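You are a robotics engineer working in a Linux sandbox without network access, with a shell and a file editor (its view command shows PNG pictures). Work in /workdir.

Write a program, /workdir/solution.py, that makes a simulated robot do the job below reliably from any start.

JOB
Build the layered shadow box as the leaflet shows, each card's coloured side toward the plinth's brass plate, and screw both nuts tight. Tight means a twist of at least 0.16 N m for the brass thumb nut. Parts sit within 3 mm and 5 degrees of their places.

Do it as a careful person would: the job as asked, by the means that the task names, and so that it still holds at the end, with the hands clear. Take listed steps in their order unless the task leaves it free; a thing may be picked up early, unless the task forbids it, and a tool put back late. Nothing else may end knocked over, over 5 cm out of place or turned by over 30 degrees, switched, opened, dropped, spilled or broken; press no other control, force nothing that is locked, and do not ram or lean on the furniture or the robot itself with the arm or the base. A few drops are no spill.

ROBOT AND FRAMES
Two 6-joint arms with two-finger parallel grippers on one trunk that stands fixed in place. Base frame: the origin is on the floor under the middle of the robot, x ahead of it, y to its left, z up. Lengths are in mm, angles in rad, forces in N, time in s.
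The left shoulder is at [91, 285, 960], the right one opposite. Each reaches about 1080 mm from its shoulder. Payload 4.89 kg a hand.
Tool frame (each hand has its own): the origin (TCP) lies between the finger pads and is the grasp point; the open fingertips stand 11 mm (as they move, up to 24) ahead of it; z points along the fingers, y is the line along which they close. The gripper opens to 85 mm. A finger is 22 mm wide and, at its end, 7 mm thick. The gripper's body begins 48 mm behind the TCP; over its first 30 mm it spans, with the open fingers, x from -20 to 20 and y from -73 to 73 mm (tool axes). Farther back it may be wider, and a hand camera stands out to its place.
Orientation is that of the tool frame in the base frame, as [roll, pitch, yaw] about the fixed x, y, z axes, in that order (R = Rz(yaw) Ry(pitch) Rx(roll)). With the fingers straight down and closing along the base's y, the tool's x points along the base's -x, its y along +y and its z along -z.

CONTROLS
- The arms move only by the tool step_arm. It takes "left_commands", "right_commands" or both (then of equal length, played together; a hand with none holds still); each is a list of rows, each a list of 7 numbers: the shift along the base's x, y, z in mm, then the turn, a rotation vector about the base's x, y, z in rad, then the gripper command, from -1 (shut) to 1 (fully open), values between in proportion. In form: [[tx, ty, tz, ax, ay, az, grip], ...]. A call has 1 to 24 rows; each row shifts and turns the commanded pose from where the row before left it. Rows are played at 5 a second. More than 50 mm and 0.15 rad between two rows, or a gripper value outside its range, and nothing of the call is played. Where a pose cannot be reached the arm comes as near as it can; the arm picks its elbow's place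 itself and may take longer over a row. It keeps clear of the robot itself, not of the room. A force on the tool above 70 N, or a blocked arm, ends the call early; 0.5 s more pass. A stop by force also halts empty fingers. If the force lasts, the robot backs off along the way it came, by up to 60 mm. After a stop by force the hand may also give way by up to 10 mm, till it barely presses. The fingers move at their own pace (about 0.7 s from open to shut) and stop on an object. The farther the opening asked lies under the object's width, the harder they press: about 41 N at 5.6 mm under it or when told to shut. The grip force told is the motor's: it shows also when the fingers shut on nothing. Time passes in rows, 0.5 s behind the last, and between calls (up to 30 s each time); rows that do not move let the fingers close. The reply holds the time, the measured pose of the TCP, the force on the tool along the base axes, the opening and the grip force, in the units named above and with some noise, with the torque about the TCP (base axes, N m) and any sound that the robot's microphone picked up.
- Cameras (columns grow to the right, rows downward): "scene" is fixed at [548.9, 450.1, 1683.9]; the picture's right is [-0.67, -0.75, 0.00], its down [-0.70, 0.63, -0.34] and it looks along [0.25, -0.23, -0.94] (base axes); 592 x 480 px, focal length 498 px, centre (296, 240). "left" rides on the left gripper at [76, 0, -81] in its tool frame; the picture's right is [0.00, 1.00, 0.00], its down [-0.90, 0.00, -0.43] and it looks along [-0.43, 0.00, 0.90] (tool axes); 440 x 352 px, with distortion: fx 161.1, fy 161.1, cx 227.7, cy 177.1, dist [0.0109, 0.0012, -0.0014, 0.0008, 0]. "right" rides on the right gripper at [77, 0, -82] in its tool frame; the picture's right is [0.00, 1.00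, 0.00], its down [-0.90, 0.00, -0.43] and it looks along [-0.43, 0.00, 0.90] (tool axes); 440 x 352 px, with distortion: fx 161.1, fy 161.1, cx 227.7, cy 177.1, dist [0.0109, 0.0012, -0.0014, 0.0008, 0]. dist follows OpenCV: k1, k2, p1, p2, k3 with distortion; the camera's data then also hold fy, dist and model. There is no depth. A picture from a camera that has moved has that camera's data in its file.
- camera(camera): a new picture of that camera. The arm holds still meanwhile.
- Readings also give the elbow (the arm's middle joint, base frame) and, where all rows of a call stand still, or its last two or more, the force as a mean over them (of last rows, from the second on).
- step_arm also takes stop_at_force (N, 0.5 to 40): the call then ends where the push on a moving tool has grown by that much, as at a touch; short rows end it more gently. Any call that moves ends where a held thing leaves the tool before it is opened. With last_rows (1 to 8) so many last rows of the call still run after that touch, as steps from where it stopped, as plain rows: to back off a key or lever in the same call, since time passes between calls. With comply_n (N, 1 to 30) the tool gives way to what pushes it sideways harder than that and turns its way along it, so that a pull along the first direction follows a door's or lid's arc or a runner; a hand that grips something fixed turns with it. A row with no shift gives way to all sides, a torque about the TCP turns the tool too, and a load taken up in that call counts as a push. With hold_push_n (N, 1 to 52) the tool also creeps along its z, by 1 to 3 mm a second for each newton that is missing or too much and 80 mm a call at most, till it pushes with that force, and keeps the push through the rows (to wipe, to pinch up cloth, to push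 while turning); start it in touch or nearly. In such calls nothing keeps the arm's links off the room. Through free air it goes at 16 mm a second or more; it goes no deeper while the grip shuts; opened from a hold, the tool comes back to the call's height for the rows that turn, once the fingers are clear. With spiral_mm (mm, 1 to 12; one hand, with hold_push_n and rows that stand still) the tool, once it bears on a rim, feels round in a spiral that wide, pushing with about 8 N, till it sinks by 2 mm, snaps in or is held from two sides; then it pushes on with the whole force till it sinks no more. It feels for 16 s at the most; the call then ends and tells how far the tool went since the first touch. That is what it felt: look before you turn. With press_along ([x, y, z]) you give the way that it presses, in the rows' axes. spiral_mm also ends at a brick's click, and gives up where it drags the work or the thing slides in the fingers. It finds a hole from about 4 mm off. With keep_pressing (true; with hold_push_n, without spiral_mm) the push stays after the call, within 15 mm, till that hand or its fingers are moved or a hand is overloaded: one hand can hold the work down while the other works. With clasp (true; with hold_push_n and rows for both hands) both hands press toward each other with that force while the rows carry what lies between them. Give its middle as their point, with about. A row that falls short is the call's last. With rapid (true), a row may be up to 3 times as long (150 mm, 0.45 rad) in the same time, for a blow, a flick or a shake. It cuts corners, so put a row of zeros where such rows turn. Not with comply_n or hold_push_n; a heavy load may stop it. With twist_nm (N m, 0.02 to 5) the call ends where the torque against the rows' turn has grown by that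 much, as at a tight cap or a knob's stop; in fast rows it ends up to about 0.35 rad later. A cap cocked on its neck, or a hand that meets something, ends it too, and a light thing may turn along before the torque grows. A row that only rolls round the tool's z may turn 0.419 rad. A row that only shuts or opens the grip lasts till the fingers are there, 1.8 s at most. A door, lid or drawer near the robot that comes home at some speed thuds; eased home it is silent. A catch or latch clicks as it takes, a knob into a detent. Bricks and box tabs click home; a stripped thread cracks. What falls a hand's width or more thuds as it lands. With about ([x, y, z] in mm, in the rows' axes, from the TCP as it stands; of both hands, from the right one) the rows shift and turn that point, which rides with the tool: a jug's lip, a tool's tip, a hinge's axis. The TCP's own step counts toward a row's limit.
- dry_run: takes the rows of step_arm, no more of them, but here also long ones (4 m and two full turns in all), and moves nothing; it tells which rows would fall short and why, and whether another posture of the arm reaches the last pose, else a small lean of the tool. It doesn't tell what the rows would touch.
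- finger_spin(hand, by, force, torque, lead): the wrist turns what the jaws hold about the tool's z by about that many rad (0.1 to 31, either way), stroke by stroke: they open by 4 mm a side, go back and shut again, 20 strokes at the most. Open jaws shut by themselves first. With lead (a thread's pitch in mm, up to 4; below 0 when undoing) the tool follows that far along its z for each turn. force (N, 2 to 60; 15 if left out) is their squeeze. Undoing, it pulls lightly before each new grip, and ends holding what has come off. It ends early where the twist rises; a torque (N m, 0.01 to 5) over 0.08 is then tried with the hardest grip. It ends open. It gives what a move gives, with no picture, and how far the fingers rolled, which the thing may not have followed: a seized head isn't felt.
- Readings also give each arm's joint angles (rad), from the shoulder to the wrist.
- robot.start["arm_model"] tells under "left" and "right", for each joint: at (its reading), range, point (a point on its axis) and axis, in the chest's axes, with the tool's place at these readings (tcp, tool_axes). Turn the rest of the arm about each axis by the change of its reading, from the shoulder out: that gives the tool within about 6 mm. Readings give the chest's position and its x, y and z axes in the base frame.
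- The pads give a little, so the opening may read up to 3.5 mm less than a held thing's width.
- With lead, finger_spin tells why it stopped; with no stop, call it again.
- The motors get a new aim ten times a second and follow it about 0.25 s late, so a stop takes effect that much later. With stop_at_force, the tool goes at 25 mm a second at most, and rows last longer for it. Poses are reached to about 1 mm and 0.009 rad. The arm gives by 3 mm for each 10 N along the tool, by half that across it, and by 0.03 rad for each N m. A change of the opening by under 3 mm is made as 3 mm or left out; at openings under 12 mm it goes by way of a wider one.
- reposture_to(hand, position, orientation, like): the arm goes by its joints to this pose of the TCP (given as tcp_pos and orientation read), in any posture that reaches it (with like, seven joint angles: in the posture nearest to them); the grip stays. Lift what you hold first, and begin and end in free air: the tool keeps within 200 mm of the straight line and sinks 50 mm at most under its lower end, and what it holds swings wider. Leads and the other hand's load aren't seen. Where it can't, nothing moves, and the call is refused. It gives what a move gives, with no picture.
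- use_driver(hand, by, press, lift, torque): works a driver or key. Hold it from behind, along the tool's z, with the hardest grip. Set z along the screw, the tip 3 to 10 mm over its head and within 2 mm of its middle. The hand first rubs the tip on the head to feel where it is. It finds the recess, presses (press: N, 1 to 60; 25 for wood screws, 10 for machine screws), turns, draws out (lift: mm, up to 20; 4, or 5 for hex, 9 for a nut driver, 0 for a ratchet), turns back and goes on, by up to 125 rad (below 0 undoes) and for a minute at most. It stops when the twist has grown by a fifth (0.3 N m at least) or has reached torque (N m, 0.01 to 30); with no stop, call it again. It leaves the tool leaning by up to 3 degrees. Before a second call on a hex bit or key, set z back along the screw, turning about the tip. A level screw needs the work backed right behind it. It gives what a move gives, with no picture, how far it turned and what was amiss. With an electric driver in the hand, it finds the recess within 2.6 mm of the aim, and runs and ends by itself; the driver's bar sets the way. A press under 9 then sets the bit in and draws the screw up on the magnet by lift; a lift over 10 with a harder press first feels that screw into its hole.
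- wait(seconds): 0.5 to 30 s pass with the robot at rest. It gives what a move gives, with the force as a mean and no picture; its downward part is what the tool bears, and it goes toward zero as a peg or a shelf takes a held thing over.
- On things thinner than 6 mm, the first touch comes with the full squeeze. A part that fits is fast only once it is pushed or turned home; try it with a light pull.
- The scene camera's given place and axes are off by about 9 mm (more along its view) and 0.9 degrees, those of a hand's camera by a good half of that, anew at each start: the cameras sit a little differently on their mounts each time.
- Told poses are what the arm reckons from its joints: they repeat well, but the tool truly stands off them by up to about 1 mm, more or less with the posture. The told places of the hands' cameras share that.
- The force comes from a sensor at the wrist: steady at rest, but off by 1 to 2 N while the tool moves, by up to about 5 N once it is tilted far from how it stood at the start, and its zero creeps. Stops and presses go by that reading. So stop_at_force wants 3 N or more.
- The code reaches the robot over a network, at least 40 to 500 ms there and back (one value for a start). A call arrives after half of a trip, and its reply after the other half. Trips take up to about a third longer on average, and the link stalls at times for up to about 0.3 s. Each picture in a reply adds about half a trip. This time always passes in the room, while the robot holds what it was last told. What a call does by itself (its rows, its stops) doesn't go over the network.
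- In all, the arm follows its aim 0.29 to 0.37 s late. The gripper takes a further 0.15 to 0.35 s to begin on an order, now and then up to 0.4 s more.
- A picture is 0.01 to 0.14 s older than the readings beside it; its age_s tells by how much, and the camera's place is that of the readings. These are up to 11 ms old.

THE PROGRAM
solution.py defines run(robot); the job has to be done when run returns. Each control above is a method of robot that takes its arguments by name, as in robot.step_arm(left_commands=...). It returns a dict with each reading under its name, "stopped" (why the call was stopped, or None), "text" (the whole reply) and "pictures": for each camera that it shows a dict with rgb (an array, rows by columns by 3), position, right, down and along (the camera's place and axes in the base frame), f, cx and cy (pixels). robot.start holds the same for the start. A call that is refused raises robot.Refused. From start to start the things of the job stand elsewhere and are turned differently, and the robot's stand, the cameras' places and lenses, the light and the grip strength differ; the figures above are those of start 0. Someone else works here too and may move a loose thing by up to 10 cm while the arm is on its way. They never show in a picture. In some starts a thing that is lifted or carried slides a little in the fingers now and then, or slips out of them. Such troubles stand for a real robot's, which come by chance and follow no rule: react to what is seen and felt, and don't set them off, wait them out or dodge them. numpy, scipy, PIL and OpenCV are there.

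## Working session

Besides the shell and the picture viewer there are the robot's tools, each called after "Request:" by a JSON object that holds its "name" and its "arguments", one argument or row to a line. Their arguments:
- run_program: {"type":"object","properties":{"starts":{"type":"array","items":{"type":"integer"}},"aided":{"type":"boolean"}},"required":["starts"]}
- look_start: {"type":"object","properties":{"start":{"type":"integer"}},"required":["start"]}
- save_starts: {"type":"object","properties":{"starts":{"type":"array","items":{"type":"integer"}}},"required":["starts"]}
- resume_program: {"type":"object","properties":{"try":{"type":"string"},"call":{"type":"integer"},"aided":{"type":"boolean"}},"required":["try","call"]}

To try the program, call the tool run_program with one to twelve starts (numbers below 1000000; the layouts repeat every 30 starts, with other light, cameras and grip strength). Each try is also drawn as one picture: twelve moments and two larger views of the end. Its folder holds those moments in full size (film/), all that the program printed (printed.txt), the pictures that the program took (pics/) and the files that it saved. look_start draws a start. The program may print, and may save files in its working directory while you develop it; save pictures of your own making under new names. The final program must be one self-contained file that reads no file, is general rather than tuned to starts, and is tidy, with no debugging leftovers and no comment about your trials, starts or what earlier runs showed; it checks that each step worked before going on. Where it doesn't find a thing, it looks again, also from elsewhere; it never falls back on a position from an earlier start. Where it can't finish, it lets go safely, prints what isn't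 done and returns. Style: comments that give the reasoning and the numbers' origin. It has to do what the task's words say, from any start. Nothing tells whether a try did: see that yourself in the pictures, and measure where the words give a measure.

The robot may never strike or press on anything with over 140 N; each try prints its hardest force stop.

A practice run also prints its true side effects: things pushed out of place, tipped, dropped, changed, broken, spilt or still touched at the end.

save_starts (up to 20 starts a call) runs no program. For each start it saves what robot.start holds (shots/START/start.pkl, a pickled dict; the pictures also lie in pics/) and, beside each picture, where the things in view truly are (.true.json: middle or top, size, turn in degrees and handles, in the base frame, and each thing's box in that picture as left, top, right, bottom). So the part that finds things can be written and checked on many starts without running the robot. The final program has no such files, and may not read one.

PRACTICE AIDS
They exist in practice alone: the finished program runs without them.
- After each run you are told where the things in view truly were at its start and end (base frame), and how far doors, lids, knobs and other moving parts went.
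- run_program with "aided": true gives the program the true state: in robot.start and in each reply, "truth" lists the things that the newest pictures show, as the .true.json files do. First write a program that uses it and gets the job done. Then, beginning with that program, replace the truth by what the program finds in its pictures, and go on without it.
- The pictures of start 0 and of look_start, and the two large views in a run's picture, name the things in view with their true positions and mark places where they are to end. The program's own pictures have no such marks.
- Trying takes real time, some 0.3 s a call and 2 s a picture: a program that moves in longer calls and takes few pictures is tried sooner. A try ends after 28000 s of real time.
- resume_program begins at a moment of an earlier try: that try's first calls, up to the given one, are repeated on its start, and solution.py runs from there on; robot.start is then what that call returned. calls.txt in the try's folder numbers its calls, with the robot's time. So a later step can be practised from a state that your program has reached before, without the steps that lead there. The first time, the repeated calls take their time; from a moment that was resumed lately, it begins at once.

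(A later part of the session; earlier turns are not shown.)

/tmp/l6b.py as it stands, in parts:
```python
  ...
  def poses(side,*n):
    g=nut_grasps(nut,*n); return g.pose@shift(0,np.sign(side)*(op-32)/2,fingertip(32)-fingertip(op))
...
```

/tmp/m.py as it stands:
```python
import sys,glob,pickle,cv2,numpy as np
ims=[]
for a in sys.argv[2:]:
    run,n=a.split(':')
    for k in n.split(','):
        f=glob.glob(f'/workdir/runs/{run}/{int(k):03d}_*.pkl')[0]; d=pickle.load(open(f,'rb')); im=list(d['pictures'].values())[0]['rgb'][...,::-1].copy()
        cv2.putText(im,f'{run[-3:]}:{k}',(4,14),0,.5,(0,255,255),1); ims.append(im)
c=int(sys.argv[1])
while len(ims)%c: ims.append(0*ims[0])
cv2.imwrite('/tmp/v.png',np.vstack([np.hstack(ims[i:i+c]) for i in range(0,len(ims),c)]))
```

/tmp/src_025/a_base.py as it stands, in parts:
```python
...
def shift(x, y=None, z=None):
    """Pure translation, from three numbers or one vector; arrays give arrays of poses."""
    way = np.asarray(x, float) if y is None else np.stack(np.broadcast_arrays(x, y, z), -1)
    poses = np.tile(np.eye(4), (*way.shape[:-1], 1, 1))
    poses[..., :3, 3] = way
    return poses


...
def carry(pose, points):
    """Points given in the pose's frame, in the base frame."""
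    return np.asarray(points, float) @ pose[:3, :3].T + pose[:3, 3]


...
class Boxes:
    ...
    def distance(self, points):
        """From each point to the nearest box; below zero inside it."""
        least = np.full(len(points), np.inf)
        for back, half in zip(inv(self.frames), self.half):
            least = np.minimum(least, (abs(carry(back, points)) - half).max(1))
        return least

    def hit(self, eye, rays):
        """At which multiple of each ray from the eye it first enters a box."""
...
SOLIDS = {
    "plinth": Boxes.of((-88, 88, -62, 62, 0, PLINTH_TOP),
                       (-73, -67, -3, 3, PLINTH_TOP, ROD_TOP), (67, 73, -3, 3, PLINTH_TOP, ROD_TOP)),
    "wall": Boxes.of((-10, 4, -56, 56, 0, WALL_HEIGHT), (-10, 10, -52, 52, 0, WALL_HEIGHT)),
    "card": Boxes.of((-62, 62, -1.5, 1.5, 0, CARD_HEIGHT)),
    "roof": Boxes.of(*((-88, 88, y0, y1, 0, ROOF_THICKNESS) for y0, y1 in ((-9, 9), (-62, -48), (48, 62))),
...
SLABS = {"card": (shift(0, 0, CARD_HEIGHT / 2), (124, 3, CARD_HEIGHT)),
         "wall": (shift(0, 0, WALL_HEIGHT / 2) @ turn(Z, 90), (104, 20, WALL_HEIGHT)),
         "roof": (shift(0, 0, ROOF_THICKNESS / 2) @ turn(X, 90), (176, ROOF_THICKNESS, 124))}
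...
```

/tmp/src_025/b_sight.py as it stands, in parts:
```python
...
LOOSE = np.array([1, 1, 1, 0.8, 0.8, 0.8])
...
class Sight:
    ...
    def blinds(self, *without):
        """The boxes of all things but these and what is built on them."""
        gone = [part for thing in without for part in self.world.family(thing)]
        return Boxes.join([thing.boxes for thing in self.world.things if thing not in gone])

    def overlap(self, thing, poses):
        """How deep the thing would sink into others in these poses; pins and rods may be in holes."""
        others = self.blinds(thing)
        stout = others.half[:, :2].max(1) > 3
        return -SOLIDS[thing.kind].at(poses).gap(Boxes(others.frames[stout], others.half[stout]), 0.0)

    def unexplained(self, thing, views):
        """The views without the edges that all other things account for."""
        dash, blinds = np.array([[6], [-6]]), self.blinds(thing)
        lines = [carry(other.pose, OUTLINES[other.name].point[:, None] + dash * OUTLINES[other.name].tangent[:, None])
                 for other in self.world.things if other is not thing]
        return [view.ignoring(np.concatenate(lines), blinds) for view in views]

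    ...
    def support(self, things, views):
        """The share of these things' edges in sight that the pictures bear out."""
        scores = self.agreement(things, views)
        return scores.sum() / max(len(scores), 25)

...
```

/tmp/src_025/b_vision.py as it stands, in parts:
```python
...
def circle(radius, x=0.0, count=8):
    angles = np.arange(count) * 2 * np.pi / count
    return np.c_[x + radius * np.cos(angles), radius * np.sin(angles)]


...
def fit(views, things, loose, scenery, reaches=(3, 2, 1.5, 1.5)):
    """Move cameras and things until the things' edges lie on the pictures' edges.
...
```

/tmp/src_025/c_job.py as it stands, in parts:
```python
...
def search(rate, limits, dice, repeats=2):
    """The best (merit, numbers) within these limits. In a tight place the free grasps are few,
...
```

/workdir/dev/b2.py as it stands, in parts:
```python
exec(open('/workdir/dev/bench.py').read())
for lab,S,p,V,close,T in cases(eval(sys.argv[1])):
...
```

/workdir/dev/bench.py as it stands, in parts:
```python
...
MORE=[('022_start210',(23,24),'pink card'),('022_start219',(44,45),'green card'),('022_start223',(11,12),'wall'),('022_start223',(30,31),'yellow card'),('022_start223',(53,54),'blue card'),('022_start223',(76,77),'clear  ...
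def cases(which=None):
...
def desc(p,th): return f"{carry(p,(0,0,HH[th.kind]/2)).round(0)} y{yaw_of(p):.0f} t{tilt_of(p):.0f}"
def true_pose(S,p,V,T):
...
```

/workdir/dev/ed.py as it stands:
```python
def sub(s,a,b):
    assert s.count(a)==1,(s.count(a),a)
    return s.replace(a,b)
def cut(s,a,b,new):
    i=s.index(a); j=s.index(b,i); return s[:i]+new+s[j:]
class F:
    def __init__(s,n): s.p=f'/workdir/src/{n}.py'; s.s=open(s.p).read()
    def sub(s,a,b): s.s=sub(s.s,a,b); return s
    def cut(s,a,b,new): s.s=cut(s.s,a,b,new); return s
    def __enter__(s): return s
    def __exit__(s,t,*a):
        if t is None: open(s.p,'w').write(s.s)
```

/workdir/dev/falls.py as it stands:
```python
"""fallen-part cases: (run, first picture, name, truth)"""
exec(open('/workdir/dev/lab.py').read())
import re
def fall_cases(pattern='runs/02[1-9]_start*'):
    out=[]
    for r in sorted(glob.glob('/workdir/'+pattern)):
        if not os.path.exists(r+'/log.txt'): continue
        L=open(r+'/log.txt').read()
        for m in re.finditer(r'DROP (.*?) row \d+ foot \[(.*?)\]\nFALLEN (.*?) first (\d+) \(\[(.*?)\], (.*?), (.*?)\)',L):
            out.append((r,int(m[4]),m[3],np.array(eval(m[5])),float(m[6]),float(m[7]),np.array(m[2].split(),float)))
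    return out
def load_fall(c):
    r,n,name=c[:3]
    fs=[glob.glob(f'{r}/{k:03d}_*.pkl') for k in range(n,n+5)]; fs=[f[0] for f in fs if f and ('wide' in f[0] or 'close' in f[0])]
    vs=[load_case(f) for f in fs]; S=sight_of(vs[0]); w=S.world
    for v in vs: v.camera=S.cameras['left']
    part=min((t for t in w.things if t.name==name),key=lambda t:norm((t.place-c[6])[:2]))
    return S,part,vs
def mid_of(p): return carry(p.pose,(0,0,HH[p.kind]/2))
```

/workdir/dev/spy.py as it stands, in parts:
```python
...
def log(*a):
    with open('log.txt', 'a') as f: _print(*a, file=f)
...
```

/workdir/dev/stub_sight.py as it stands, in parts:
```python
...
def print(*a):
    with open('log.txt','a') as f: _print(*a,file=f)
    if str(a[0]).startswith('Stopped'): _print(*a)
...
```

View /tmp/v.png

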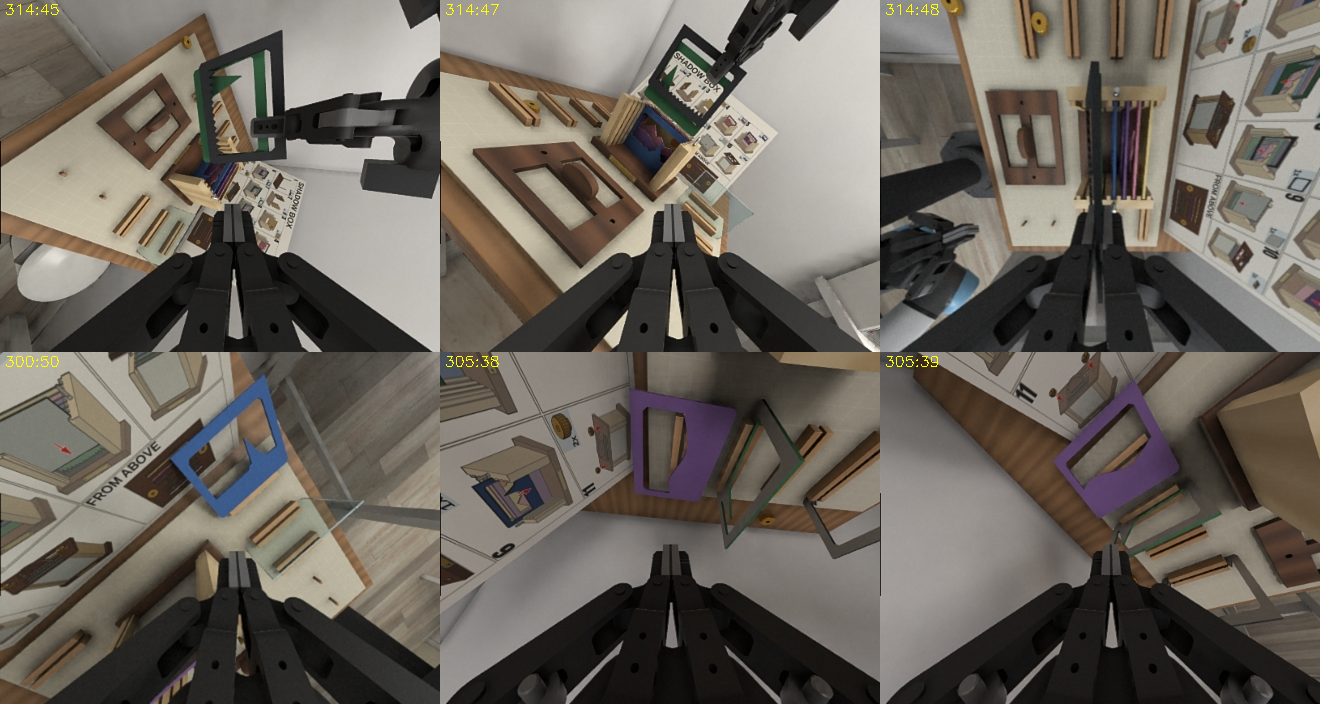

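```bash
cd /workdir; grep -h "GRIP left" runs/02[2345]*/log.txt | grep "top=False" | sed 's/t=[0-9]* GRIP left //; s/top=False //; s/ z \[[^]]*\]//; s/ F .*//; s/ card//' | grep -v "purple.*opening \(6.8\|13.3\|0.0\)" | cut -c1-110; sed -n 60,115p src/b_vision.py; sed -n '/DROP blue/,$p' runs/025_start316/log.txt | grep -v " match \(True\|False\)" | cut -c1-170 | sed -n 1,22p
```

```text
wall w=20 tip 0 at [ 0.  44.1 85. ] left [0.3 0.  0.3] opening 20.1
yellow w=3 tip 47 at [56.5  0.  10.1] left [-0.1  0.3 -1.2] opening 9.5
blue w=12.0 tip 0 at [-0.4  7.3 94. ] left [ 0.   0.  -0.1] opening 12.1
clear pane w=3 tip 17 at [-48.    0.   79.6] left [-1.2  0.8 -1.9] opening 5.6
yellow w=3 tip 44 at [57.3  0.  13.1] left [ 0.5 -1.  -1.6] opening 10.5
green w=3 tip 49 at [53.5  0.  78.6] left [-0.2  0.1 -0.8] opening 10.7
blue w=3 tip 54 at [-56.5  -0.   59.2] left [-0.5 -0.9 -1.6] opening 0.0
blue w=3 tip 51 at [57.3 -0.  25. ] left [-0.5  0.4  0.3] opening 0.0
purple w=3 tip 23 at [53.3  0.  84.1] left [ 1.3  0.7 -7.6] opening 6.0
yellow w=3 tip 46 at [44.1  0.  88.5] left [ 0.3 -0.6  0.1] opening 0.0
yellow w=3 tip 25 at [33.1  0.  84.1] left [ 0.9  0.1 -0.6] opening 0.0
yellow w=3 tip 3 at [-12.6  -0.   15.7] left [-0.9  0.3 -0.7] opening 3.2
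green w=3 tip 48 at [52.1  0.  45.9] left [ 0.3 -0.7 -1.5] opening 9.6
black w=12.0 tip 0 at [-36.    0.2  94. ] left [ 0.1  0.1 -0.3] opening 0.0
black w=12.0 tip 0 at [28.9  4.5 94. ] left [ 0.4  0.2 -0.5] opening 12.0
clear pane w=3 tip 55 at [-56.1   0.   31. ] left [-0.5 -0.2 -1.4] opening 11.2
green w=3 tip 3 at [53.9 -0.  85.6] left [ 3.7  0.9 -0.1] opening 11.2
green w=3 tip 20 at [24.7  0.  84.8] left [-1.9  0.1 -1.5] opening 6.7
        rows.extend((start + (k + 0.5) / count * way, unit(way), normals, spans, [PAINTS[paint]] * 2)
                    for k in range(count))

    for k, (corner, side, out) in enumerate(zip(corners, sides, outward)):
        for level, up in ((top, Z), (bottom, -Z)):
            line(corner + level * Z, side, (up, out), (-rim * out, (bottom - top) * up))
        if np.cross(sides[k - 1], side)[2] > 0:
            line(corner + bottom * Z, (top - bottom) * Z, (outward[k - 1], out), (-sides[k - 1], side))
    return Outline(*map(np.array, zip(*rows)))


def oblong(x0, x1, y0, y1):
    return [(x0, y0), (x1, y0), (x1, y1), (x0, y1)]


def circle(radius, x=0.0, count=8):
    angles = np.arange(count) * 2 * np.pi / count
    return np.c_[x + radius * np.cos(angles), radius * np.sin(angles)]


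def wall_outline():
    """Of the grooves, only their flared mouths in the top are seen from all sides."""
    teeth = [(x, y + aside) for y in GROOVE_PITCH * np.arange(-3, 4)
             for x, aside in ((10, -4.4), (4, -4.4), (4, 4.4), (10, 4.4))]
    back = [(10, 52), (4, 52), (4, 56), (-10, 56), (-10, -56), (4, -56), (4, -52), (10, -52)]
    comb = prism(back + teeth, 0, WALL_HEIGHT, "wall", 14)
    block = prism(back, 0, WALL_HEIGHT, "wall", 14, 7)
    bore = prism(circle(3.5, -3), 0, WALL_HEIGHT, "wall", 7, hole=True)
    return block[block.point[:, 2] < WALL_HEIGHT] + comb.top() + bore.top()


# The lower edge of each card's window, from left to right as seen from its coloured side.
SKYLINES = {
    "pink card": [(-52, 57), (-25, 73), (-9, 57), (1, 62), (21, 50), (38, 59), (52, 53)],
    "purple card": [(-52, 51), (-28, 51), (22, 37), (52, 47)],
    "blue card": [(-52, 29), (11, 29), (17, 63), (27, 29), (52, 29)],
    "green card": [(-52, 29), (-43, 29), (-34, 70), (-22, 24), (52, 19)],
    "black card": [(-52, 15), (52, 15)],
}


def card_outline(name):
    """The rim and the front are coloured; the bars around a window are 10 mm wide."""
    card = prism(oblong(-62, 62, 0, CARD_HEIGHT), -1.5, 1.5, name, 10)
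    if name in SKYLINES:
        card += prism(SKYLINES[name] + [(52, 88.5), (-52, 88.5)], -1.5, 1.5, name, 10, 8, hole=True)
    if name == "yellow card":       # only its painted sun tells top from bottom
        sun = prism(circle(11, 30, 12) + (0, 71), 0, 1.5, "sun", 11).top()
        sun.normal[:, 1], sun.span[:, 1] = sun.normal[:, 0], sun.span[:, 0]
        card += sun
    if name != "clear pane":
        card.paint[:, 1] = PAINTS["card's back"]
    upright = turn(X, 90)[:3, :3].round()
    return Outline(*(array @ upright.T for array in card.arrays[:4]), card.paint)


DROP blue card row 7 foot [876.7 285.3 893.7]
PRINT Looking for it, because the blue card was dropped.
t=713 #63 match_closely 0.4 blue card [969.2 309.2 854.8] yaw 89.1 tilt 103.4 | err [48.2 59.2 55.8] yaw -90.0 tilt 0 sup 0.36  (35s)
t=780 #67 match_closely 0.3 blue card [922.9 251.1 807.9] yaw 90.1 tilt 172.0 | err [1.9 1.1 8.9] yaw -90.0 tilt 0 sup 0.32  (33s)
t=850 #71 match_closely 0.5 blue card [922.  250.4 799. ] yaw -89.7 tilt 0.0 | err [1.  0.4 0. ] yaw -90.0 tilt 0 sup 0.53  (42s)
t=850 #71 hunt_fallen True blue card [922.  250.4 799. ] yaw -89.7 tilt 0.0 | err [1.  0.4 0. ] yaw -90.0 tilt 0 sup 0.53  (475s)
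t=850 #71 find_again  blue card [922.  250.4 799. ] yaw -89.7 tilt 0.0 | err [1.  0.4 0. ] yaw -90.0 tilt 0 sup 0.53  (475s)
t=869 #72 confirm True blue card [921.8 250.4 799. ] yaw -89.7 tilt 0.0 | err [ 0.8  0.4 -0. ] yaw -90.0 tilt 0 sup 0.40  (1s)
PRINT Trying again, because no free way for the left arm.
PRINT Trying again, because no free way for the left arm.
PRINT Trying again, because no free way for the left arm.
PRINT Trying again, because no free way for the left arm.
PRINT Trying again, because no free way for the left arm.
t=910 #74 check_load True blue card [855.7 306.5 936.5] yaw -89.8 tilt 0.0 | err [0.7 0.5 0.5] yaw -90.0 tilt 0 sup 0.49  (10s)
t=925 #76 height_over_seat 0.3 blue card [855.7 305.9 819. ] yaw -90.0 tilt 0.0 | err [ 0.7  1.9 -0. ] yaw -90.0 tilt 0 sup 0.43  (3s)
t=929 #77 confirm True green card [860.6 487.8 799. ] yaw -90.0 tilt 0.1 | err [ 0.6  0.8 -0. ] yaw -90.0 tilt 0 sup 0.38  (1s)
t=945 #79 check_load True green card [841.1 306.  935.7] yaw -89.9 tilt 0.2 | err [0.1 1.  0.7] yaw -90.0 tilt 0 sup 0.60  (4s)
t=963 #81 height_over_seat 0.3 green card [841.8 306.3 819. ] yaw -90.1 tilt 0.0 | err [ 0.8  2.3 -0. ] yaw -90.0 tilt 0 sup 0.48  (2s)
t=966 #82 confirm True black card [720.7 487.3 799. ] yaw -90.0 tilt 0.1 | err [ 0.7  0.3 -0. ] yaw -90.0 tilt 0 sup 0.47  (1s)
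t=980 #84 check_load True black card [827.8 306.6 937. ] yaw -90.0 tilt 0.3 | err [0.8 1.6 1. ] yaw -90.0 tilt 0 sup 0.69  (2s)
t=998 #86 height_over_seat 0.5 black card [827.7 306.2 819. ] yaw -90.1 tilt 0.0 | err [ 0.7  1.2 -0. ] yaw -90.0 tilt 0 sup 0.37  (3s)
t=1002 #87 confirm True clear pane [863.3 123.5 799. ] yaw -90.0 tilt 0.3 | err [ 1.3  0.5 -0. ] yaw -90.0 tilt 0 sup 0.53  (1s)
```

```bash
cd /workdir; ls runs/025_start302 | sed -n 38,46p | tr '\n' ' '; python /tmp/m.py 3 025_start302:37,38,39,40,41 025_start314:42; sed -n 133,330p src/b_vision.py
```

```text
037_scanning_left.pkl 038_scanning_left.pkl 039_scanning_left.pkl 040_look_closely_left.pkl 041_look_closely_left.pkl 042_scanning_left.pkl 043_look_closely_left.pkl 044_look_closely_left.pkl 045_look_closely_left.pkl 
# ------------------------------------------------------------------------------- pictures


class Camera:
    """What all pictures of one camera share: how it truly sits, and its colour cast."""

    def __init__(self):
        self.pose = np.eye(4)       # in the frame of the camera as it is told
        self.white = np.array([0.68, 0.65, 0.58])       # the board's colour in its pictures


# Points on edges in a picture: the index of the pose, the place in the camera's frame, how many
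# pixels a step along each camera axis moves the point inward across its edge, how many pixels
# wide the face inside is, and that face's colour.
Edges = collections.namedtuple("Edges", "pose seen pull width colour")


class View:
    """One picture, freed of lens distortion, with the boxes of what the arms put in its way."""

    def __init__(self, picture, camera, blinds):
        self.camera, self.blinds = camera, blinds
        self.known = self.depth = None      # the last boxes asked about, and depths found for them
        self.told = frame(picture["position"], picture["along"], picture["right"])
        self.focal, self.middle = picture["f"], np.array([picture["cx"], picture["cy"]])
        self.size = np.array(picture["rgb"].shape[1::-1])
        lens, ideal = (np.array([[self.focal, 0, picture["cx"]], [0, fy, picture["cy"]], [0, 0, 1]])
                       for fy in (picture["fy"], self.focal))
        maps = cv2.initUndistortRectifyMap(lens, np.array(picture["dist"], float), None, ideal,
                                           tuple(self.size), cv2.CV_32FC1)
        # Blur spreads light, so edges stay in place only once the picture's gamma is undone.
        light = (picture["rgb"].astype(np.float32) / 255) ** 2.2
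        self.light = cv2.remap(light, *maps, cv2.INTER_CUBIC).clip(0, 1)
        self.smooth = cv2.GaussianBlur(self.light ** (1 / 2.2), (0, 0), 0.6)
        self.heeded = np.ones(self.size[::-1], np.uint8)

    def ignoring(self, lines, blinds):
        """The same picture, but blind within two pixels of those lines that are in sight."""
        seen, view = carry(inv(self.pose), lines), copy.copy(self)
        ends = self.project(seen[self.shows(seen.mean(1), blinds)])
        view.heeded = cv2.polylines(self.heeded.copy(), list(np.rint(ends).astype(np.int32)), False, 0, 3)
        return view

    @property
    def pose(self):
        return self.told @ self.camera.pose

    def project(self, seen):
        """Pixels of points given in the camera's frame."""
        return self.middle + self.focal * seen[..., :2] / np.maximum(seen[..., 2:], 1.0)

    def rays(self, pixels):
        """The ways, in the base frame and 1 mm deep, in which these pixels look."""
        return np.c_[(pixels - self.middle) / self.focal, np.ones(len(pixels))] @ self.pose[:3, :3].T

    def colours(self, pixels):
        pixels = np.clip(np.rint(pixels).astype(int), 0, self.size - 1)
        return self.smooth[pixels[..., 1], pixels[..., 0]] / self.camera.white

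    def shows(self, seen, blinds):
        """Which of these points are in the picture and behind none of the boxes."""
        pixels = self.project(seen)
        inside = (seen[:, 2] > 25) & ((pixels > 15) & (pixels < self.size - 15)).all(1)
        if blinds is not self.known:
            self.known, self.depth = blinds, np.zeros(self.size.prod())
        cells = (np.rint(pixels[inside] / 1.5) @ (1, self.size[0])).astype(int)
        new = np.unique(cells[self.depth[cells] == 0])
        rays = self.rays(1.5 * np.c_[new % self.size[0], new // self.size[0]])
        boxes = Boxes.join([self.blinds, blinds])
        boxes.half += 1.0
        self.depth[new] = boxes.hit(self.pose[:3, 3], rays)
        columns, rows = np.rint(pixels[inside]).astype(int).T
        inside[inside] = (self.depth[cells] > seen[inside, 2] - 7) & (self.heeded[rows, columns] > 0)
        return inside

    def edges(self, outline, poses, blinds):
        """The outline's points that make clear edges in this picture, for an array of poses."""
        rel = inv(self.pose) @ poses
        sight = outline.point - inv(rel)[:, None, :3, 3]
        facing = np.einsum("nki,hni->hnk", outline.normal, sight) < 0
        pose, point = np.nonzero(facing.any(2))
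        sight, facing, spin = sight[pose, point], facing[pose, point], rel[pose, :3, :3]
        plane = np.cross(sight, outline.tangent[point])
        seen, pull = (np.einsum("pij,pj->pi", spin, v) for v in (sight, plane))
        scale = self.focal / np.maximum(seen[:, 2:] * norm(pull[:, :2], axis=1, keepdims=True), 1e-6)
        wide = np.einsum("pki,pi->pk", outline.span[point], plane * scale)
        # An edge must not point at the camera, and a crease is blurred into the next edge
        # unless both its faces are some pixels wide.
        good = norm(plane, axis=1) > 0.25 * norm(sight, axis=1)
        good &= ~facing.all(1) | (abs(wide).min(1) > 3.5)
        good[good] = self.shows(seen[good], blinds)
        pose, point, seen, pull, wide, facing = (a[good] for a in (pose, point, seen, pull * scale, wide, facing))
        # The colour is judged on the wider face; past a narrow one lies the hidden one's opposite.
        face = np.arange(len(pose)), np.argmax(np.minimum(abs(wide), 4) + 0.1 * facing, axis=1)
        normal = outline.normal[point][face] * np.where(facing[face], 1, -1)[:, None]
        up = (normal * poses[pose, 2, :3]).sum(1, keepdims=True).clip(0, 1)
        # Colour is blurred more than brightness, so a face under 4 pixels wide looks greyer.
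        wide, paint = wide[face][:, None], outline.paint[point, (normal[:, 1] > 0.5).astype(int)]
        paint += (paint.mean(1, keepdims=True) - paint) * np.clip(0.5 - abs(wide) / 8, 0, 0.35)
        return Edges(pose, seen, pull * np.sign(wide), abs(wide[:, 0]), lit(paint, up))

    def beside(self, edges, reach):
        """The colours up to reach pixels inside, and that far outside, each edge."""
        pixels, inward = self.project(edges.seen), unit(edges.pull[:, :2])
        return (self.colours(pixels + np.minimum(edges.width / 2, reach)[:, None] * inward),
                self.colours(pixels - reach * inward))

    def offsets(self, edges, reach):
        """How many pixels inward of each point the picture's edge lies, and from 0 to 1 how
        clear that edge is. Of the edges within reach, one with the right colour inside wins."""
        steps = np.arange(-reach - 1, reach + 1.1, 0.5)
        inward = unit(edges.pull[:, None, :2])
        line = self.project(edges.seen)[:, None] + steps[:, None] * inward
        profile = sum(cv2.remap(self.light, (line + k * inward[..., ::-1] * (1, -1)).astype(np.float32),
                                None, cv2.INTER_CUBIC) for k in (-1, 0, 1)) / 3
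        slope = norm(profile[:, 2:] - profile[:, :-2], axis=2)
        before, here, after = slope[:, :-2], slope[:, 1:-1], slope[:, 2:]
        places = steps[2:-2] + 0.25 * (before - after) / np.minimum(before + after - 2 * here, -1e-9)
        contrast = np.where((here >= before) & (here >= after), here, 0.0)
        contrast /= np.sqrt(profile[:, 2:-2].mean(2).clip(0.01))    # grain makes about 0.03
        inside = self.colours(line[:, 2:-2] + np.minimum(edges.width / 2, 2)[:, None, None] * inward)
        match = 0.2 + 0.8 * likeness(inside, edges.colour[:, None])
        best = np.argmax(np.sqrt(contrast) * match * np.exp(-0.5 * (steps[2:-2] / reach) ** 2), axis=1)
        best = np.arange(len(best)), best
        return places[best].clip(-reach - 1, reach + 1), match[best] * (contrast[best] / 0.15 - 0.2).clip(0, 1)

    def strokes(self, paint, place):
        """The ends, in pixels, of straight edges that have this paint on their right. Those
        that are long and near the place are preferred."""
        detector = cv2.createLineSegmentDetector(quant=1.0)
        red, green, blue = np.moveaxis(self.smooth / self.camera.white, 2, 0)
        found = [detector.detect(np.uint8(np.clip(200 * image, 0, 255)))[0]
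                 for image in (green, blue, 0.6 + 2 * (red - green), 0.6 + 2 * (blue - green))]
        ends = np.vstack([np.zeros((0, 1, 4))] + [some for some in found if some is not None]).reshape(-1, 2, 2)
        ends = np.vstack([ends, ends[:, ::-1]])
        way = ends[:, 1] - ends[:, 0]
        beside = self.colours(ends[:, :1] + np.array([[0.25], [0.5], [0.75]]) * way[:, None]
                              + 2.5 * unit(way)[:, None, ::-1] * (-1, 1))
        match = np.max([likeness(beside, lit(paint, up)) for up in (0.2, 0.9)], axis=0).mean(1)
        aside = norm(np.cross(unit(self.rays(ends.mean(1))), place - self.pose[:3, 3]), axis=1)
        merit = match ** 2 * norm(way, axis=1).clip(0, 40)
        best = np.argsort(-merit / (1 + (aside / 120) ** 2))
        return ends[best[merit[best] > 4][:120]]

    def oblongs(self, ends, width, height):
        """Poses of the middle of an oblong of this size, with its -y side toward the camera,
        for each three of these strokes that may bound it.

        The first and the third edge are parallel, so they run along the line that their planes
        of sight share. The second is square to that, and its known length gives the distance.
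        """
        start, end = (unit(self.rays(ends[:, k])) for k in (0, 1))
        plane = unit(np.cross(start, end))
        corner = np.cross(plane[:, None], plane)
        square, corner = norm(corner, axis=2), unit(corner)
        gaps = norm(corner - end[:, None], axis=2), norm(corner - start, axis=2)
        length = norm(end - start, axis=1)
        follows = ((square > 0.3) & (np.maximum(*gaps) < 0.25)
                   & (gaps[0] + 0.6 * length[:, None] < norm(corner - start[:, None], axis=2))
                   & (gaps[1] + 0.6 * length < norm(corner - end, axis=2)))
        a, b, c = np.nonzero(follows[:, :, None] & follows)
        p, q = corner[a, b], corner[b, c]
        inward = unit(np.cross(plane[a], plane[c]))
        inward *= np.sign((inward * plane[b]).sum(1, keepdims=True))
        along = unit(np.cross(inward, plane[b]))
        along *= np.sign((np.cross(p, along) * plane[b]).sum(1, keepdims=True))
        far = (np.cross(along, q) * plane[b]).sum(1, keepdims=True) / norm(np.cross(p, q), axis=1, keepdims=True)
        away = np.cross(along, inward)
        away *= np.sign((away * p).sum(1, keepdims=True))
        poses = []
        for base, side, x in ((width, height, along), (height, width, inward)):
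            poses.append(shift(self.pose[:3, 3] - base * far * p + (base * along + side * inward) / 2))
            poses[-1][:, :3, :3] = np.stack([x, away, np.cross(x, away)], 2)
        return np.concatenate(poses)


# ------------------------------------------------------------------------------- matching


def evidence(views, outline, poses, blinds, reach=2.0):
    """For each pose, the sum of what speaks for it, and the number of points in sight.

    A point counts 1 if the colour inside it is right and differs from that outside it.
    """
    total, count = np.zeros((2, len(poses)))
    for view in views:
        edges = view.edges(outline, poses, blinds)
        inside, outside = view.beside(edges, reach)
        match = likeness(inside, edges.colour)
        edge = np.clip(norm(inside - outside, axis=1) / 0.15, 0, 1)
        total += np.bincount(edges.pose, 0.15 * match + 0.1 * edge + 0.75 * match * edge, len(poses))
        count += np.bincount(edges.pose, minlength=len(poses))
    return total, count


def merit_of(views, outline, poses, blinds, reach=2.0):
    """Evidence beyond what chance gives, so that more points in sight are no gain as such."""
```

View /tmp/v.png

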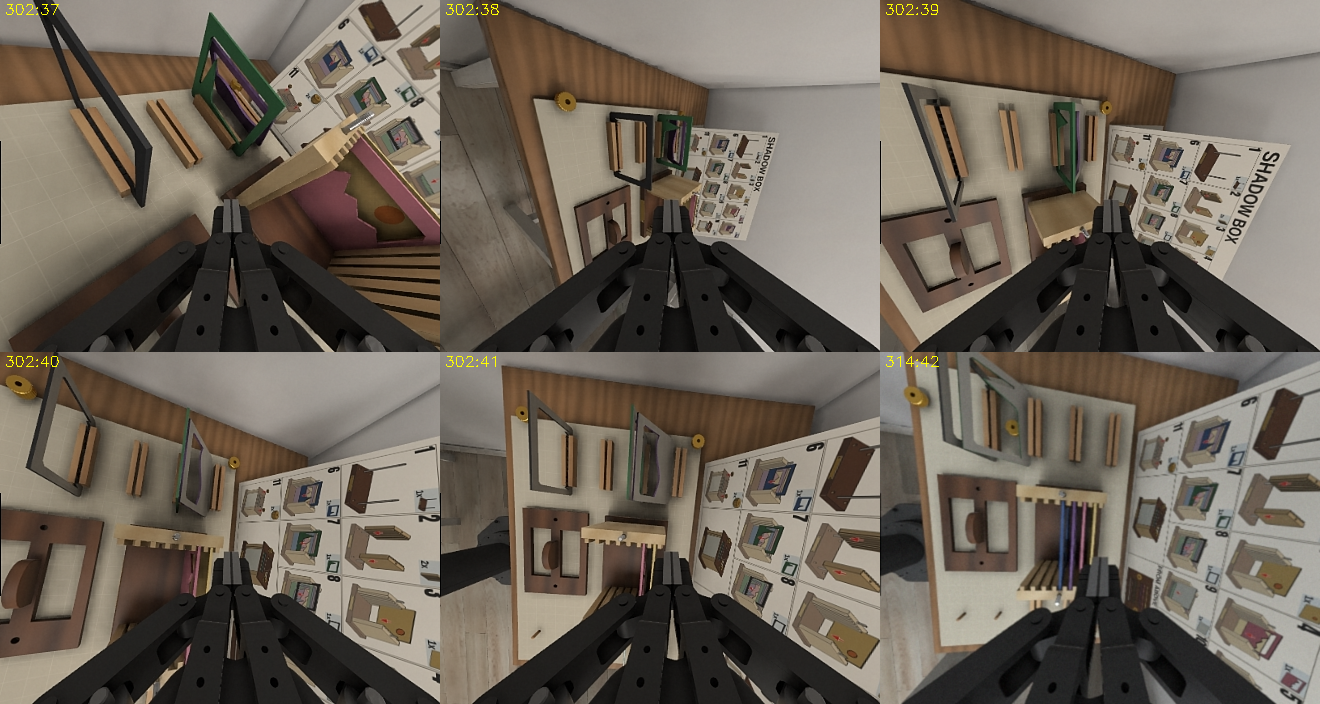

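```bash
cd /workdir; sed -n 330,362p src/b_vision.py; grep -n "^class Ground" -A42 src/b_vision.py; sed -n 1,36p src/b_vision.py
```

```text
    """Evidence beyond what chance gives, so that more points in sight are no gain as such."""
    total, count = evidence(views, outline, poses, blinds, reach)
    return total - 0.25 * count


def nudge(twist):
    """Poses for shifts along, and turns about, a frame's own axes."""
    return shift(twist[..., :3]) @ turn(twist[..., 3:])


def climb(rate, poses, slack, middle, dice, effort=300):
    """Improve each pose by random steps about this middle, first as large as the slack and
    then ever smaller, while rate(poses, reach) looks ever more closely. Best first."""
    for size in (1.0, 0.8, 0.6, 0.45, 0.3, 0.2, 0.15, 0.1):
        twists = size * dice.normal(size=(len(poses), max(24, effort // len(poses)), 6)) * slack
        twists *= dice.random(twists.shape) < 0.6
        twists[:, 0] = 0
        steps = nudge(twists.reshape(-1, 6)).reshape(len(poses), -1, 4, 4)
        tries = poses[:, None] @ shift(middle) @ steps @ shift(-middle)
        merit = rate(tries.reshape(-1, 4, 4), 2 + 0.3 * size * max(slack[:3])).reshape(len(poses), -1)
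        poses = tries[np.arange(len(poses)), merit.argmax(1)]
    return poses[np.argsort(-merit.max(1))]


def lever(points, pull):
    """How far small shifts and turns of a frame move points in it across their edges."""
    return np.hstack([pull, np.radians(np.cross(points, pull))])


def fit(views, things, loose, scenery, reaches=(3, 2, 1.5, 1.5)):
    """Move cameras and things until the things' edges lie on the pictures' edges.

    loose maps each tuple of cameras or things that may move as one to its slack: how far it is
482:class Ground:
483-    """The heights around a place, millimetre by millimetre, for resting a nut on them."""
484-
485-    SKIN = np.vstack([np.c_[circle(radius, count=20), np.full(20, height)] for radius, height in (
486-        (6, 0), (9, NUT_COLLAR), (12, NUT_COLLAR), (12, NUT_HEAD), (12, NUT_HEIGHT), (7, NUT_HEIGHT))])
487-
488-    def __init__(self, place, blinds):
489-        above = place + np.c_[np.indices((81, 81)).reshape(2, -1).T - 40, np.full(81 * 81, 200)]
490-        self.place = place
491-        height = 200 - blinds.hit(above, 0 * above - Z).clip(0, 500).reshape(81, 81)
492-        self.height = cv2.erode(height, np.ones((3, 3)))        # edges are known to a millimetre only
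493-
494-    def lift(self, poses):
495-        """How far the nut has to rise from each pose to just touch the ground."""
496-        points = self.SKIN @ poses[:, :3, :3].transpose(0, 2, 1) + (poses[:, None, :3, 3] - self.place)
497-        index = np.clip(np.rint(points[..., :2]).astype(int) + 40, 0, 80)
498-        return (self.height[index[..., 0], index[..., 1]] - points[..., 2]).max(1)
499-
500-    def rest(self, poses):
501-        return shift(0, 0, self.lift(poses)) @ poses
502-
503-    def wobble(self, poses):
504-        """From 0 to 1, how readily the nut would sink by tipping about its centre of mass."""
505-        tips = shift(9.2 * Z) @ turn(np.array([X, Y, -X, -Y]), 5) @ shift(-9.2 * Z)
506-        sink = self.lift(poses) - np.min([self.lift(poses @ tip) for tip in tips], axis=0)
507-        return np.clip(sink / 0.3 - 0.3, 0, 1)


# ------------------------------------------------------------------------------- how things look

# Colours as they show when lit from above, as shares of the cream board's colour.
PAINTS = {
    "board": (1.0, 1.0, 1.0), "table": (0.72, 0.57, 0.45), "holder": (0.84, 0.70, 0.57),
    "wall": (1.04, 0.96, 0.85), "walnut": (0.50, 0.40, 0.35), "brass": (0.79, 0.63, 0.29),
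    "steel": (0.78, 0.81, 0.90), "paper": (1.05, 1.07, 1.13), "card's back": (0.87, 0.89, 0.94),
    "yellow card": (1.18, 1.09, 0.80), "pink card": (1.02, 0.68, 0.88),
    "purple card": (0.57, 0.45, 0.84), "blue card": (0.36, 0.57, 1.0),
    "green card": (0.29, 0.55, 0.43), "black card": (0.32, 0.34, 0.38),
    "clear pane": (0.86, 0.94, 1.02), "sun": (1.2, 0.68, 0.33),
}
SIDE_LIGHT = np.array([0.64, 0.62, 0.585])      # what an upright face gets: less, and warmer


def lit(paint, up):
    """How the paint shows on a face whose normal has this upward part."""
    return paint * (SIDE_LIGHT + up * (1 - SIDE_LIGHT))


def likeness(colours, expected):
    """From 0 to 1, how well colours pass for the expected ones; hue counts more than brightness."""
    light = np.maximum((colours * expected).sum(-1) / (expected * expected).sum(-1), 0.01)
    hue = norm(colours - light[..., None] * expected, axis=-1) / (0.015 + 0.03 * colours.mean(-1))
    return 1 / (1 + hue ** 4 / 4 + (2 * np.log(light)) ** 4)


class Outline:
    """Points along a thing's edges, each with the two faces that meet there.

    point and tangent are (n, 3). normal and span are (n, 2, 3): for each face, the way out of
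    it and the way across it. paint is (n, 2, 3): the thing's colour, and that of its +y side.
    """
```

```bash
cd /workdir; cat > /tmp/edit4.py <<'EOF'
exec(open('/workdir/dev/ed.py').read())
with F('b_vision') as f:
    f.s=f.s.rstrip('\n')+'''


class Bed:
    """What lies around a place on the table, in 4 mm cells, for resting a flat part on it."""

    SHAPE = np.array([125, 125, 70])

    def __init__(self, kind, place, blinds):
        slab, (width, thickness, height) = SLABS[kind]
        faces = list(itertools.product(np.linspace(-width, width, 10) / 2, {0} if thickness < 5 else (
            -thickness / 2, thickness / 2), np.linspace(-height, height, 9) / 2))
        corners = np.array(list(itertools.product((-1, 1), repeat=3)))
        self.skin = np.vstack([carry(slab, faces), *map(carry, SOLIDS[kind].frames, corners * SOLIDS[kind].half[:, None])])
        self.corner = place - (250, 250, 18)
        cells = self.corner + 4.0 * np.indices(self.SHAPE).reshape(3, -1).T
        self.room = blinds.distance(cells).reshape(self.SHAPE)
        above = cells[::self.SHAPE[2]] + 400 * Z
        self.height = (above[:, 2] - blinds.hit(above, 0 * above - Z).clip(0, 500)).reshape(self.SHAPE[:2])

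    def cells(self, poses):
        points = self.skin @ poses[:, :3, :3].transpose(0, 2, 1) + poses[:, None, :3, 3]
        return points, np.clip(np.rint((points - self.corner) / 4).astype(int), 0, self.SHAPE - 1).T

    def rest(self, poses):
        """The poses raised or lowered to where the part would come down from above."""
        points, (x, y, _) = self.cells(poses)
        return shift(0, 0, (self.height[x, y].T - points[..., 2]).max(1)) @ poses

    def overhang(self, poses, play):
        """How far the part's middle lies beyond all places where it comes this near to something."""
        points, cells = self.cells(poses)
        touching = self.room[tuple(cells)].T < play
        spokes = (points - points[:, :-8].mean(1, keepdims=True))[..., :2] @ circle(1.0).T
        return -np.where(touching[..., None], spokes, -100).max(1).min(1)
'''
EOF
python /tmp/edit4.py
cat > dev/b5.py <<'EOF'
"""cases of try 025 and the older ones, with true poses"""
exec(open('/workdir/dev/bench.py').read())
def span(run,name,a,n): return (run,tuple(range(a,a+n)),name)
NEW=[span('025_start302','purple card',37,5),span('025_start310','purple card',28,7),span('025_start305','purple card',31,5),span('025_start314','green card',38,5),span('025_start316','blue card',59,5),span('025_start300','blue card',52,2)]
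for r in('307','321','300','302','316'):
    L=open(f'/workdir/runs/025_start{r}/log.txt').read().split('DROP ')[1:]
    for seg in L:
        name=seg.split(' row')[0]; m=re.search(r'#(\d+) match_closely',seg)
        if m and 'hunt_fallen' in seg and (r,name[:4]) not in(('302','purp'),('316','blue')): NEW.append(span('025_start'+r,name,int(m[1])-4,5))
MORE+=NEW
EOF
sed -i '1a import re' dev/b5.py
cat > /tmp/t.py <<'EOF'
exec(open('/workdir/dev/b5.py').read())
out={}
for lab,S,p,V,close,T in cases(eval(sys.argv[1])):
    keep=p.pose; q=true_pose(S,p,V+close,T); p.pose=q; fit(V+close,[p],{(p,):LOOSE},S.world.things); q=p.pose
    t=time.time(); b=Bed(p.kind,keep[:3,3],S.blinds(p)); t=time.time()-t
    print(lab,desc(q,p),'T',T['centre'],T['tilt'],'over',[int(b.overhang(q[None],k)[0]) for k in(4,6,8)],'rest',(b.rest(q[None])[0,2,3]-q[2,3]).round(),'ovl',S.overlap(p,q[None])[0].round(),f'sup {S.support([p],S.unexplained(p,V)):.2f}',flush=True)
    out[int(lab.split()[0])]=q
pickle.dump(out,open(f'/tmp/true_{min(out)}.pkl','wb'))
EOF
export OMP_NUM_THREADS=1 OPENBLAS_NUM_THREADS=1; python /tmp/t.py "list(range(0,60,2))" > /tmp/o0 2>&1 & python /tmp/t.py "list(range(1,60,2))" > /tmp/o1 2>&1; wait; cat /tmp/o0 /tmp/o1 | sort -n | sed 's/\.0\b//g; s/\. / /g' | cut -c1-140
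```

```text
0 rt0 green  [884 415 767.] y-90 t91 T [884 415 766.] 90 over [79, -20, -20] rest -1 ovl -0 sup 0.40
1 t10 pink c [868 254 891.] y-90 t33 T [868 253 891.] 34 over [0, 0, 0] rest 3 ovl 5 sup 0.64
2 t12 yellow [849 257 885.] y-105 t41 T [849 256 886.] 42 over [-2, -4, -4] rest 3 ovl 5 sup 0.67
3 t14 yellow [790 315 799.] y-90 t9 T [790 315 799.] 9 over [-7, -7, -7] rest 0 ovl 0 sup 0.72
4 t14 pink c [742  72 760.] y-90 t98 T [742  72 759.] 100 over [12, -49, -49] rest -2 ovl -0 sup 0.63
5 t19 wall [781 326 784.] y171 t76 T [782 325 779.] 77 over [72, 72, -13] rest -4 ovl -0 sup 0.50
6 rt2 yellow [858 249 895.] y-92 t29 T [859 250 895.] 29 over [-1, -4, -4] rest 1 ovl 4 sup 0.65
7 rt2 pink c [856 252 894.] y-92 t29 T [856 254 894.] 30 over [-4, -6, -6] rest 109 ovl 39 sup 0.64
8 t20 pink c [828  73 798.] y-90 t45 T [830  73 798.] 46 over [-35, -35, -35] rest -8 ovl 6 sup 0.59
9 rt5 yellow [784 301 799.] y-90 t0 T [784 300 799.] 0 over [-1, -1, -1] rest -0 ovl -0 sup 0.65
10 rt5 pink c [798  74 798.] y-90 t3 T [798  73 799.] 4 over [1, 1, 1] rest 2 ovl 1 sup 0.55
11 rt8 yellow [825 312 872.] y-121 t91 T [825 311 871.] 90 over [-21, -24, -24] rest 0 ovl 0 sup 0.72
12 210 pink c [855 248 893.] y-94 t42 T [854, 250, 892] 40 over [-3, -4, -4] rest -9 ovl -0 sup 0.42
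13 219 green  [865 313 887.] y-89 t44 T [865, 313, 886] 44 over [-1, -1, -1] rest 5 ovl 4 sup 0.51
14 223 wall [719 123 799.] y-180 t1 T [719, 123, 799] 0 over [-9, -9, -9] rest 1 ovl 1 sup 0.56
15 223 yellow [803 484 767.] y-90 t90 T [803, 485, 766] 90 over [100, -25, -25] rest -3 ovl -0 sup 0.81
16 223 blue c [922 176 768.] y46 t87 T [922, 175, 769] 90 over [-9, -9, -9] rest 55 ovl 45 sup 0.10
17 223 clear  [902 321 808.] y156 t92 T [903, 322, 808] 90 over [-37, -37, -37] rest 2 ovl 2 sup 0.56
18 232 yellow [841 487 805.] y0 t90 T [842, 486, 805] 90 over [-22, -22, -22] rest 14 ovl 8 sup 0.71
19 246 purple [927 438 797.] y-90 t4 T [927, 437, 799] 5 over [1, 1, 1] rest 15 ovl 3 sup 0.37
20 249 blue c [940 151 805.] y-91 t39 T [940, 152, 804] 41 over [-2, -27, -31] rest -1 ovl 5 sup 0.46
21 249 blue c [942 153 802.] y-91 t44 T [942, 152, 802] 43 over [-29, -29, -34] rest -1 ovl 7 sup 0.26
22 249 blue c [937 167 795.] y-89 t32 T [934, 168, 793] 31 over [-28, -28, -28] rest 66 ovl 4 sup 0.20
23 257 roof [855 262 899.] y-89 t8 T [855, 262, 900] 8 over [-45, -46, -47] rest 11 ovl 1 sup 0.73
24 283 purple [882 487 793.] y-89 t28 T [879, 487, 794] 28 over [-25, -25, -25] rest 2 ovl 4 sup 0.29
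25 286 green  [774 485 768.] y-90 t89 T [773, 485, 766] 90 over [12, -25, -25] rest -4 ovl -0 sup 0.60
26 279 yellow [857 487 767.] y-90 t91 T [857, 487, 766] 90 over [49, -25, -25] rest -3 ovl -0 sup 0.83
27 283 purple [882 487 792.] y-90 t28 T [879, 487, 794] 28 over [-25, -25, -25] rest 3 ovl 5 sup 0.32
28 210 pink c [850 251 891.] y-97 t41 T [852, 249, 891] 41 over [62, -11, -11] rest 1 ovl 2 sup 0.25
29 223 clear  [903 322 806.] y-21 t91 T [903, 322, 808] 90 over [-37, -37, -37] rest 4 ovl 2 sup 0.53
30 302 purple [887 436 789.] y-90 t37 T [885, 437, 791] 35 over [-31, -31, -31] rest 19 ovl 5 sup 0.44
31 310 purple [879 401 804.] y-88 t26 T [878, 401, 805] 27 over [-24, -24, -24] rest 23 ovl 7 sup 0.33
32 305 purple [935 442 770.] y127 t92 T [937, 440, 766] 90 over [-1, -1, -1] rest 49 ovl 37 sup 0.14
33 314 green  [752 435 791.] y-90 t38 T [750, 436, 791] 36 over [-32, -32, -32] rest 18 ovl 3 sup 0.34
34 316 blue c [922 251 800.] y-90 t1 T [921, 250, 799] 0 over [-1, -1, -1] rest -0 ovl -0 sup 0.53
35 300 blue c [952  81 765.] y-88 t96 T [951, 81, 765] 96 over [-26, -26, -38] rest 20 ovl 11 sup 0.56
36 307 yellow [890 366 864.] y-86 t107 T [889, 366, 865] 107 over [-4, -32, -39] rest 24 ovl 9 sup 0.42
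37 307 blue c [893 110 800.] y-90 t43 T [892, 110, 802] 44 over [-34, -34, -34] rest 1 ovl 5 sup 0.47
38 307 green  [773 400 769.] y-92 t89 T [772, 397, 769] 90 over [-1, -12, -12] rest 25 ovl 5 sup 0.21
39 307 black  [787 407 759.] y-89 t90 T [787, 406, 759] 90 over [-24, -43, -50] rest 19 ovl 8 sup 0.40
40 307 clear  [752 153 764.] y-59 t83 T [752, 153, 765] 83 over [10, -36, -36] rest 1 ovl 1 sup 0.41
41 321 wall [719  72 799.] y180 t0 T [719, 73, 799] 0 over [-10, -10, -10] rest 1 ovl 1 sup 0.47
42 321 purple [915 437 797.] y-91 t2 T [916, 437, 799] 1 over [0, 0, 0] rest 2 ovl 2 sup 0.47
43 321 black  [796 350 820.] y-90 t27 T [796, 350, 821] 27 over [0, 0, 0] rest 1 ovl 1 sup 0.52
44 321 clear  [768 101 803.] y-90 t32 T [769, 101, 805] 32 over [25, 20, 20] rest 2 ovl 1 sup 0.48
45 321 roof [692 301 768.] y175 t0 T [692, 302, 768] 0 over [-69, -69, -69] rest 15 ovl 1 sup 0.61
46 300 pink c [792 155 808.] y-88 t13 T [792, 155, 809] 13 over [24, -5, -5] rest 1 ovl 1 sup 0.59
47 300 blue c [973  81 787.] y-90 t63 T [973, 81, 787] 64 over [-44, -44, -44] rest 0 ovl -0 sup 0.64
48 302 pink c [747  94 797.] y-90 t0 T [747, 94, 799] 1 over [-1, -1, -1] rest 2 ovl 2 sup 0.65
49 316 purple [931 374 800.] y-90 t0 T [931, 374, 799] 0 over [-1, -1, -1] rest -1 ovl -0 sup 0.50
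```

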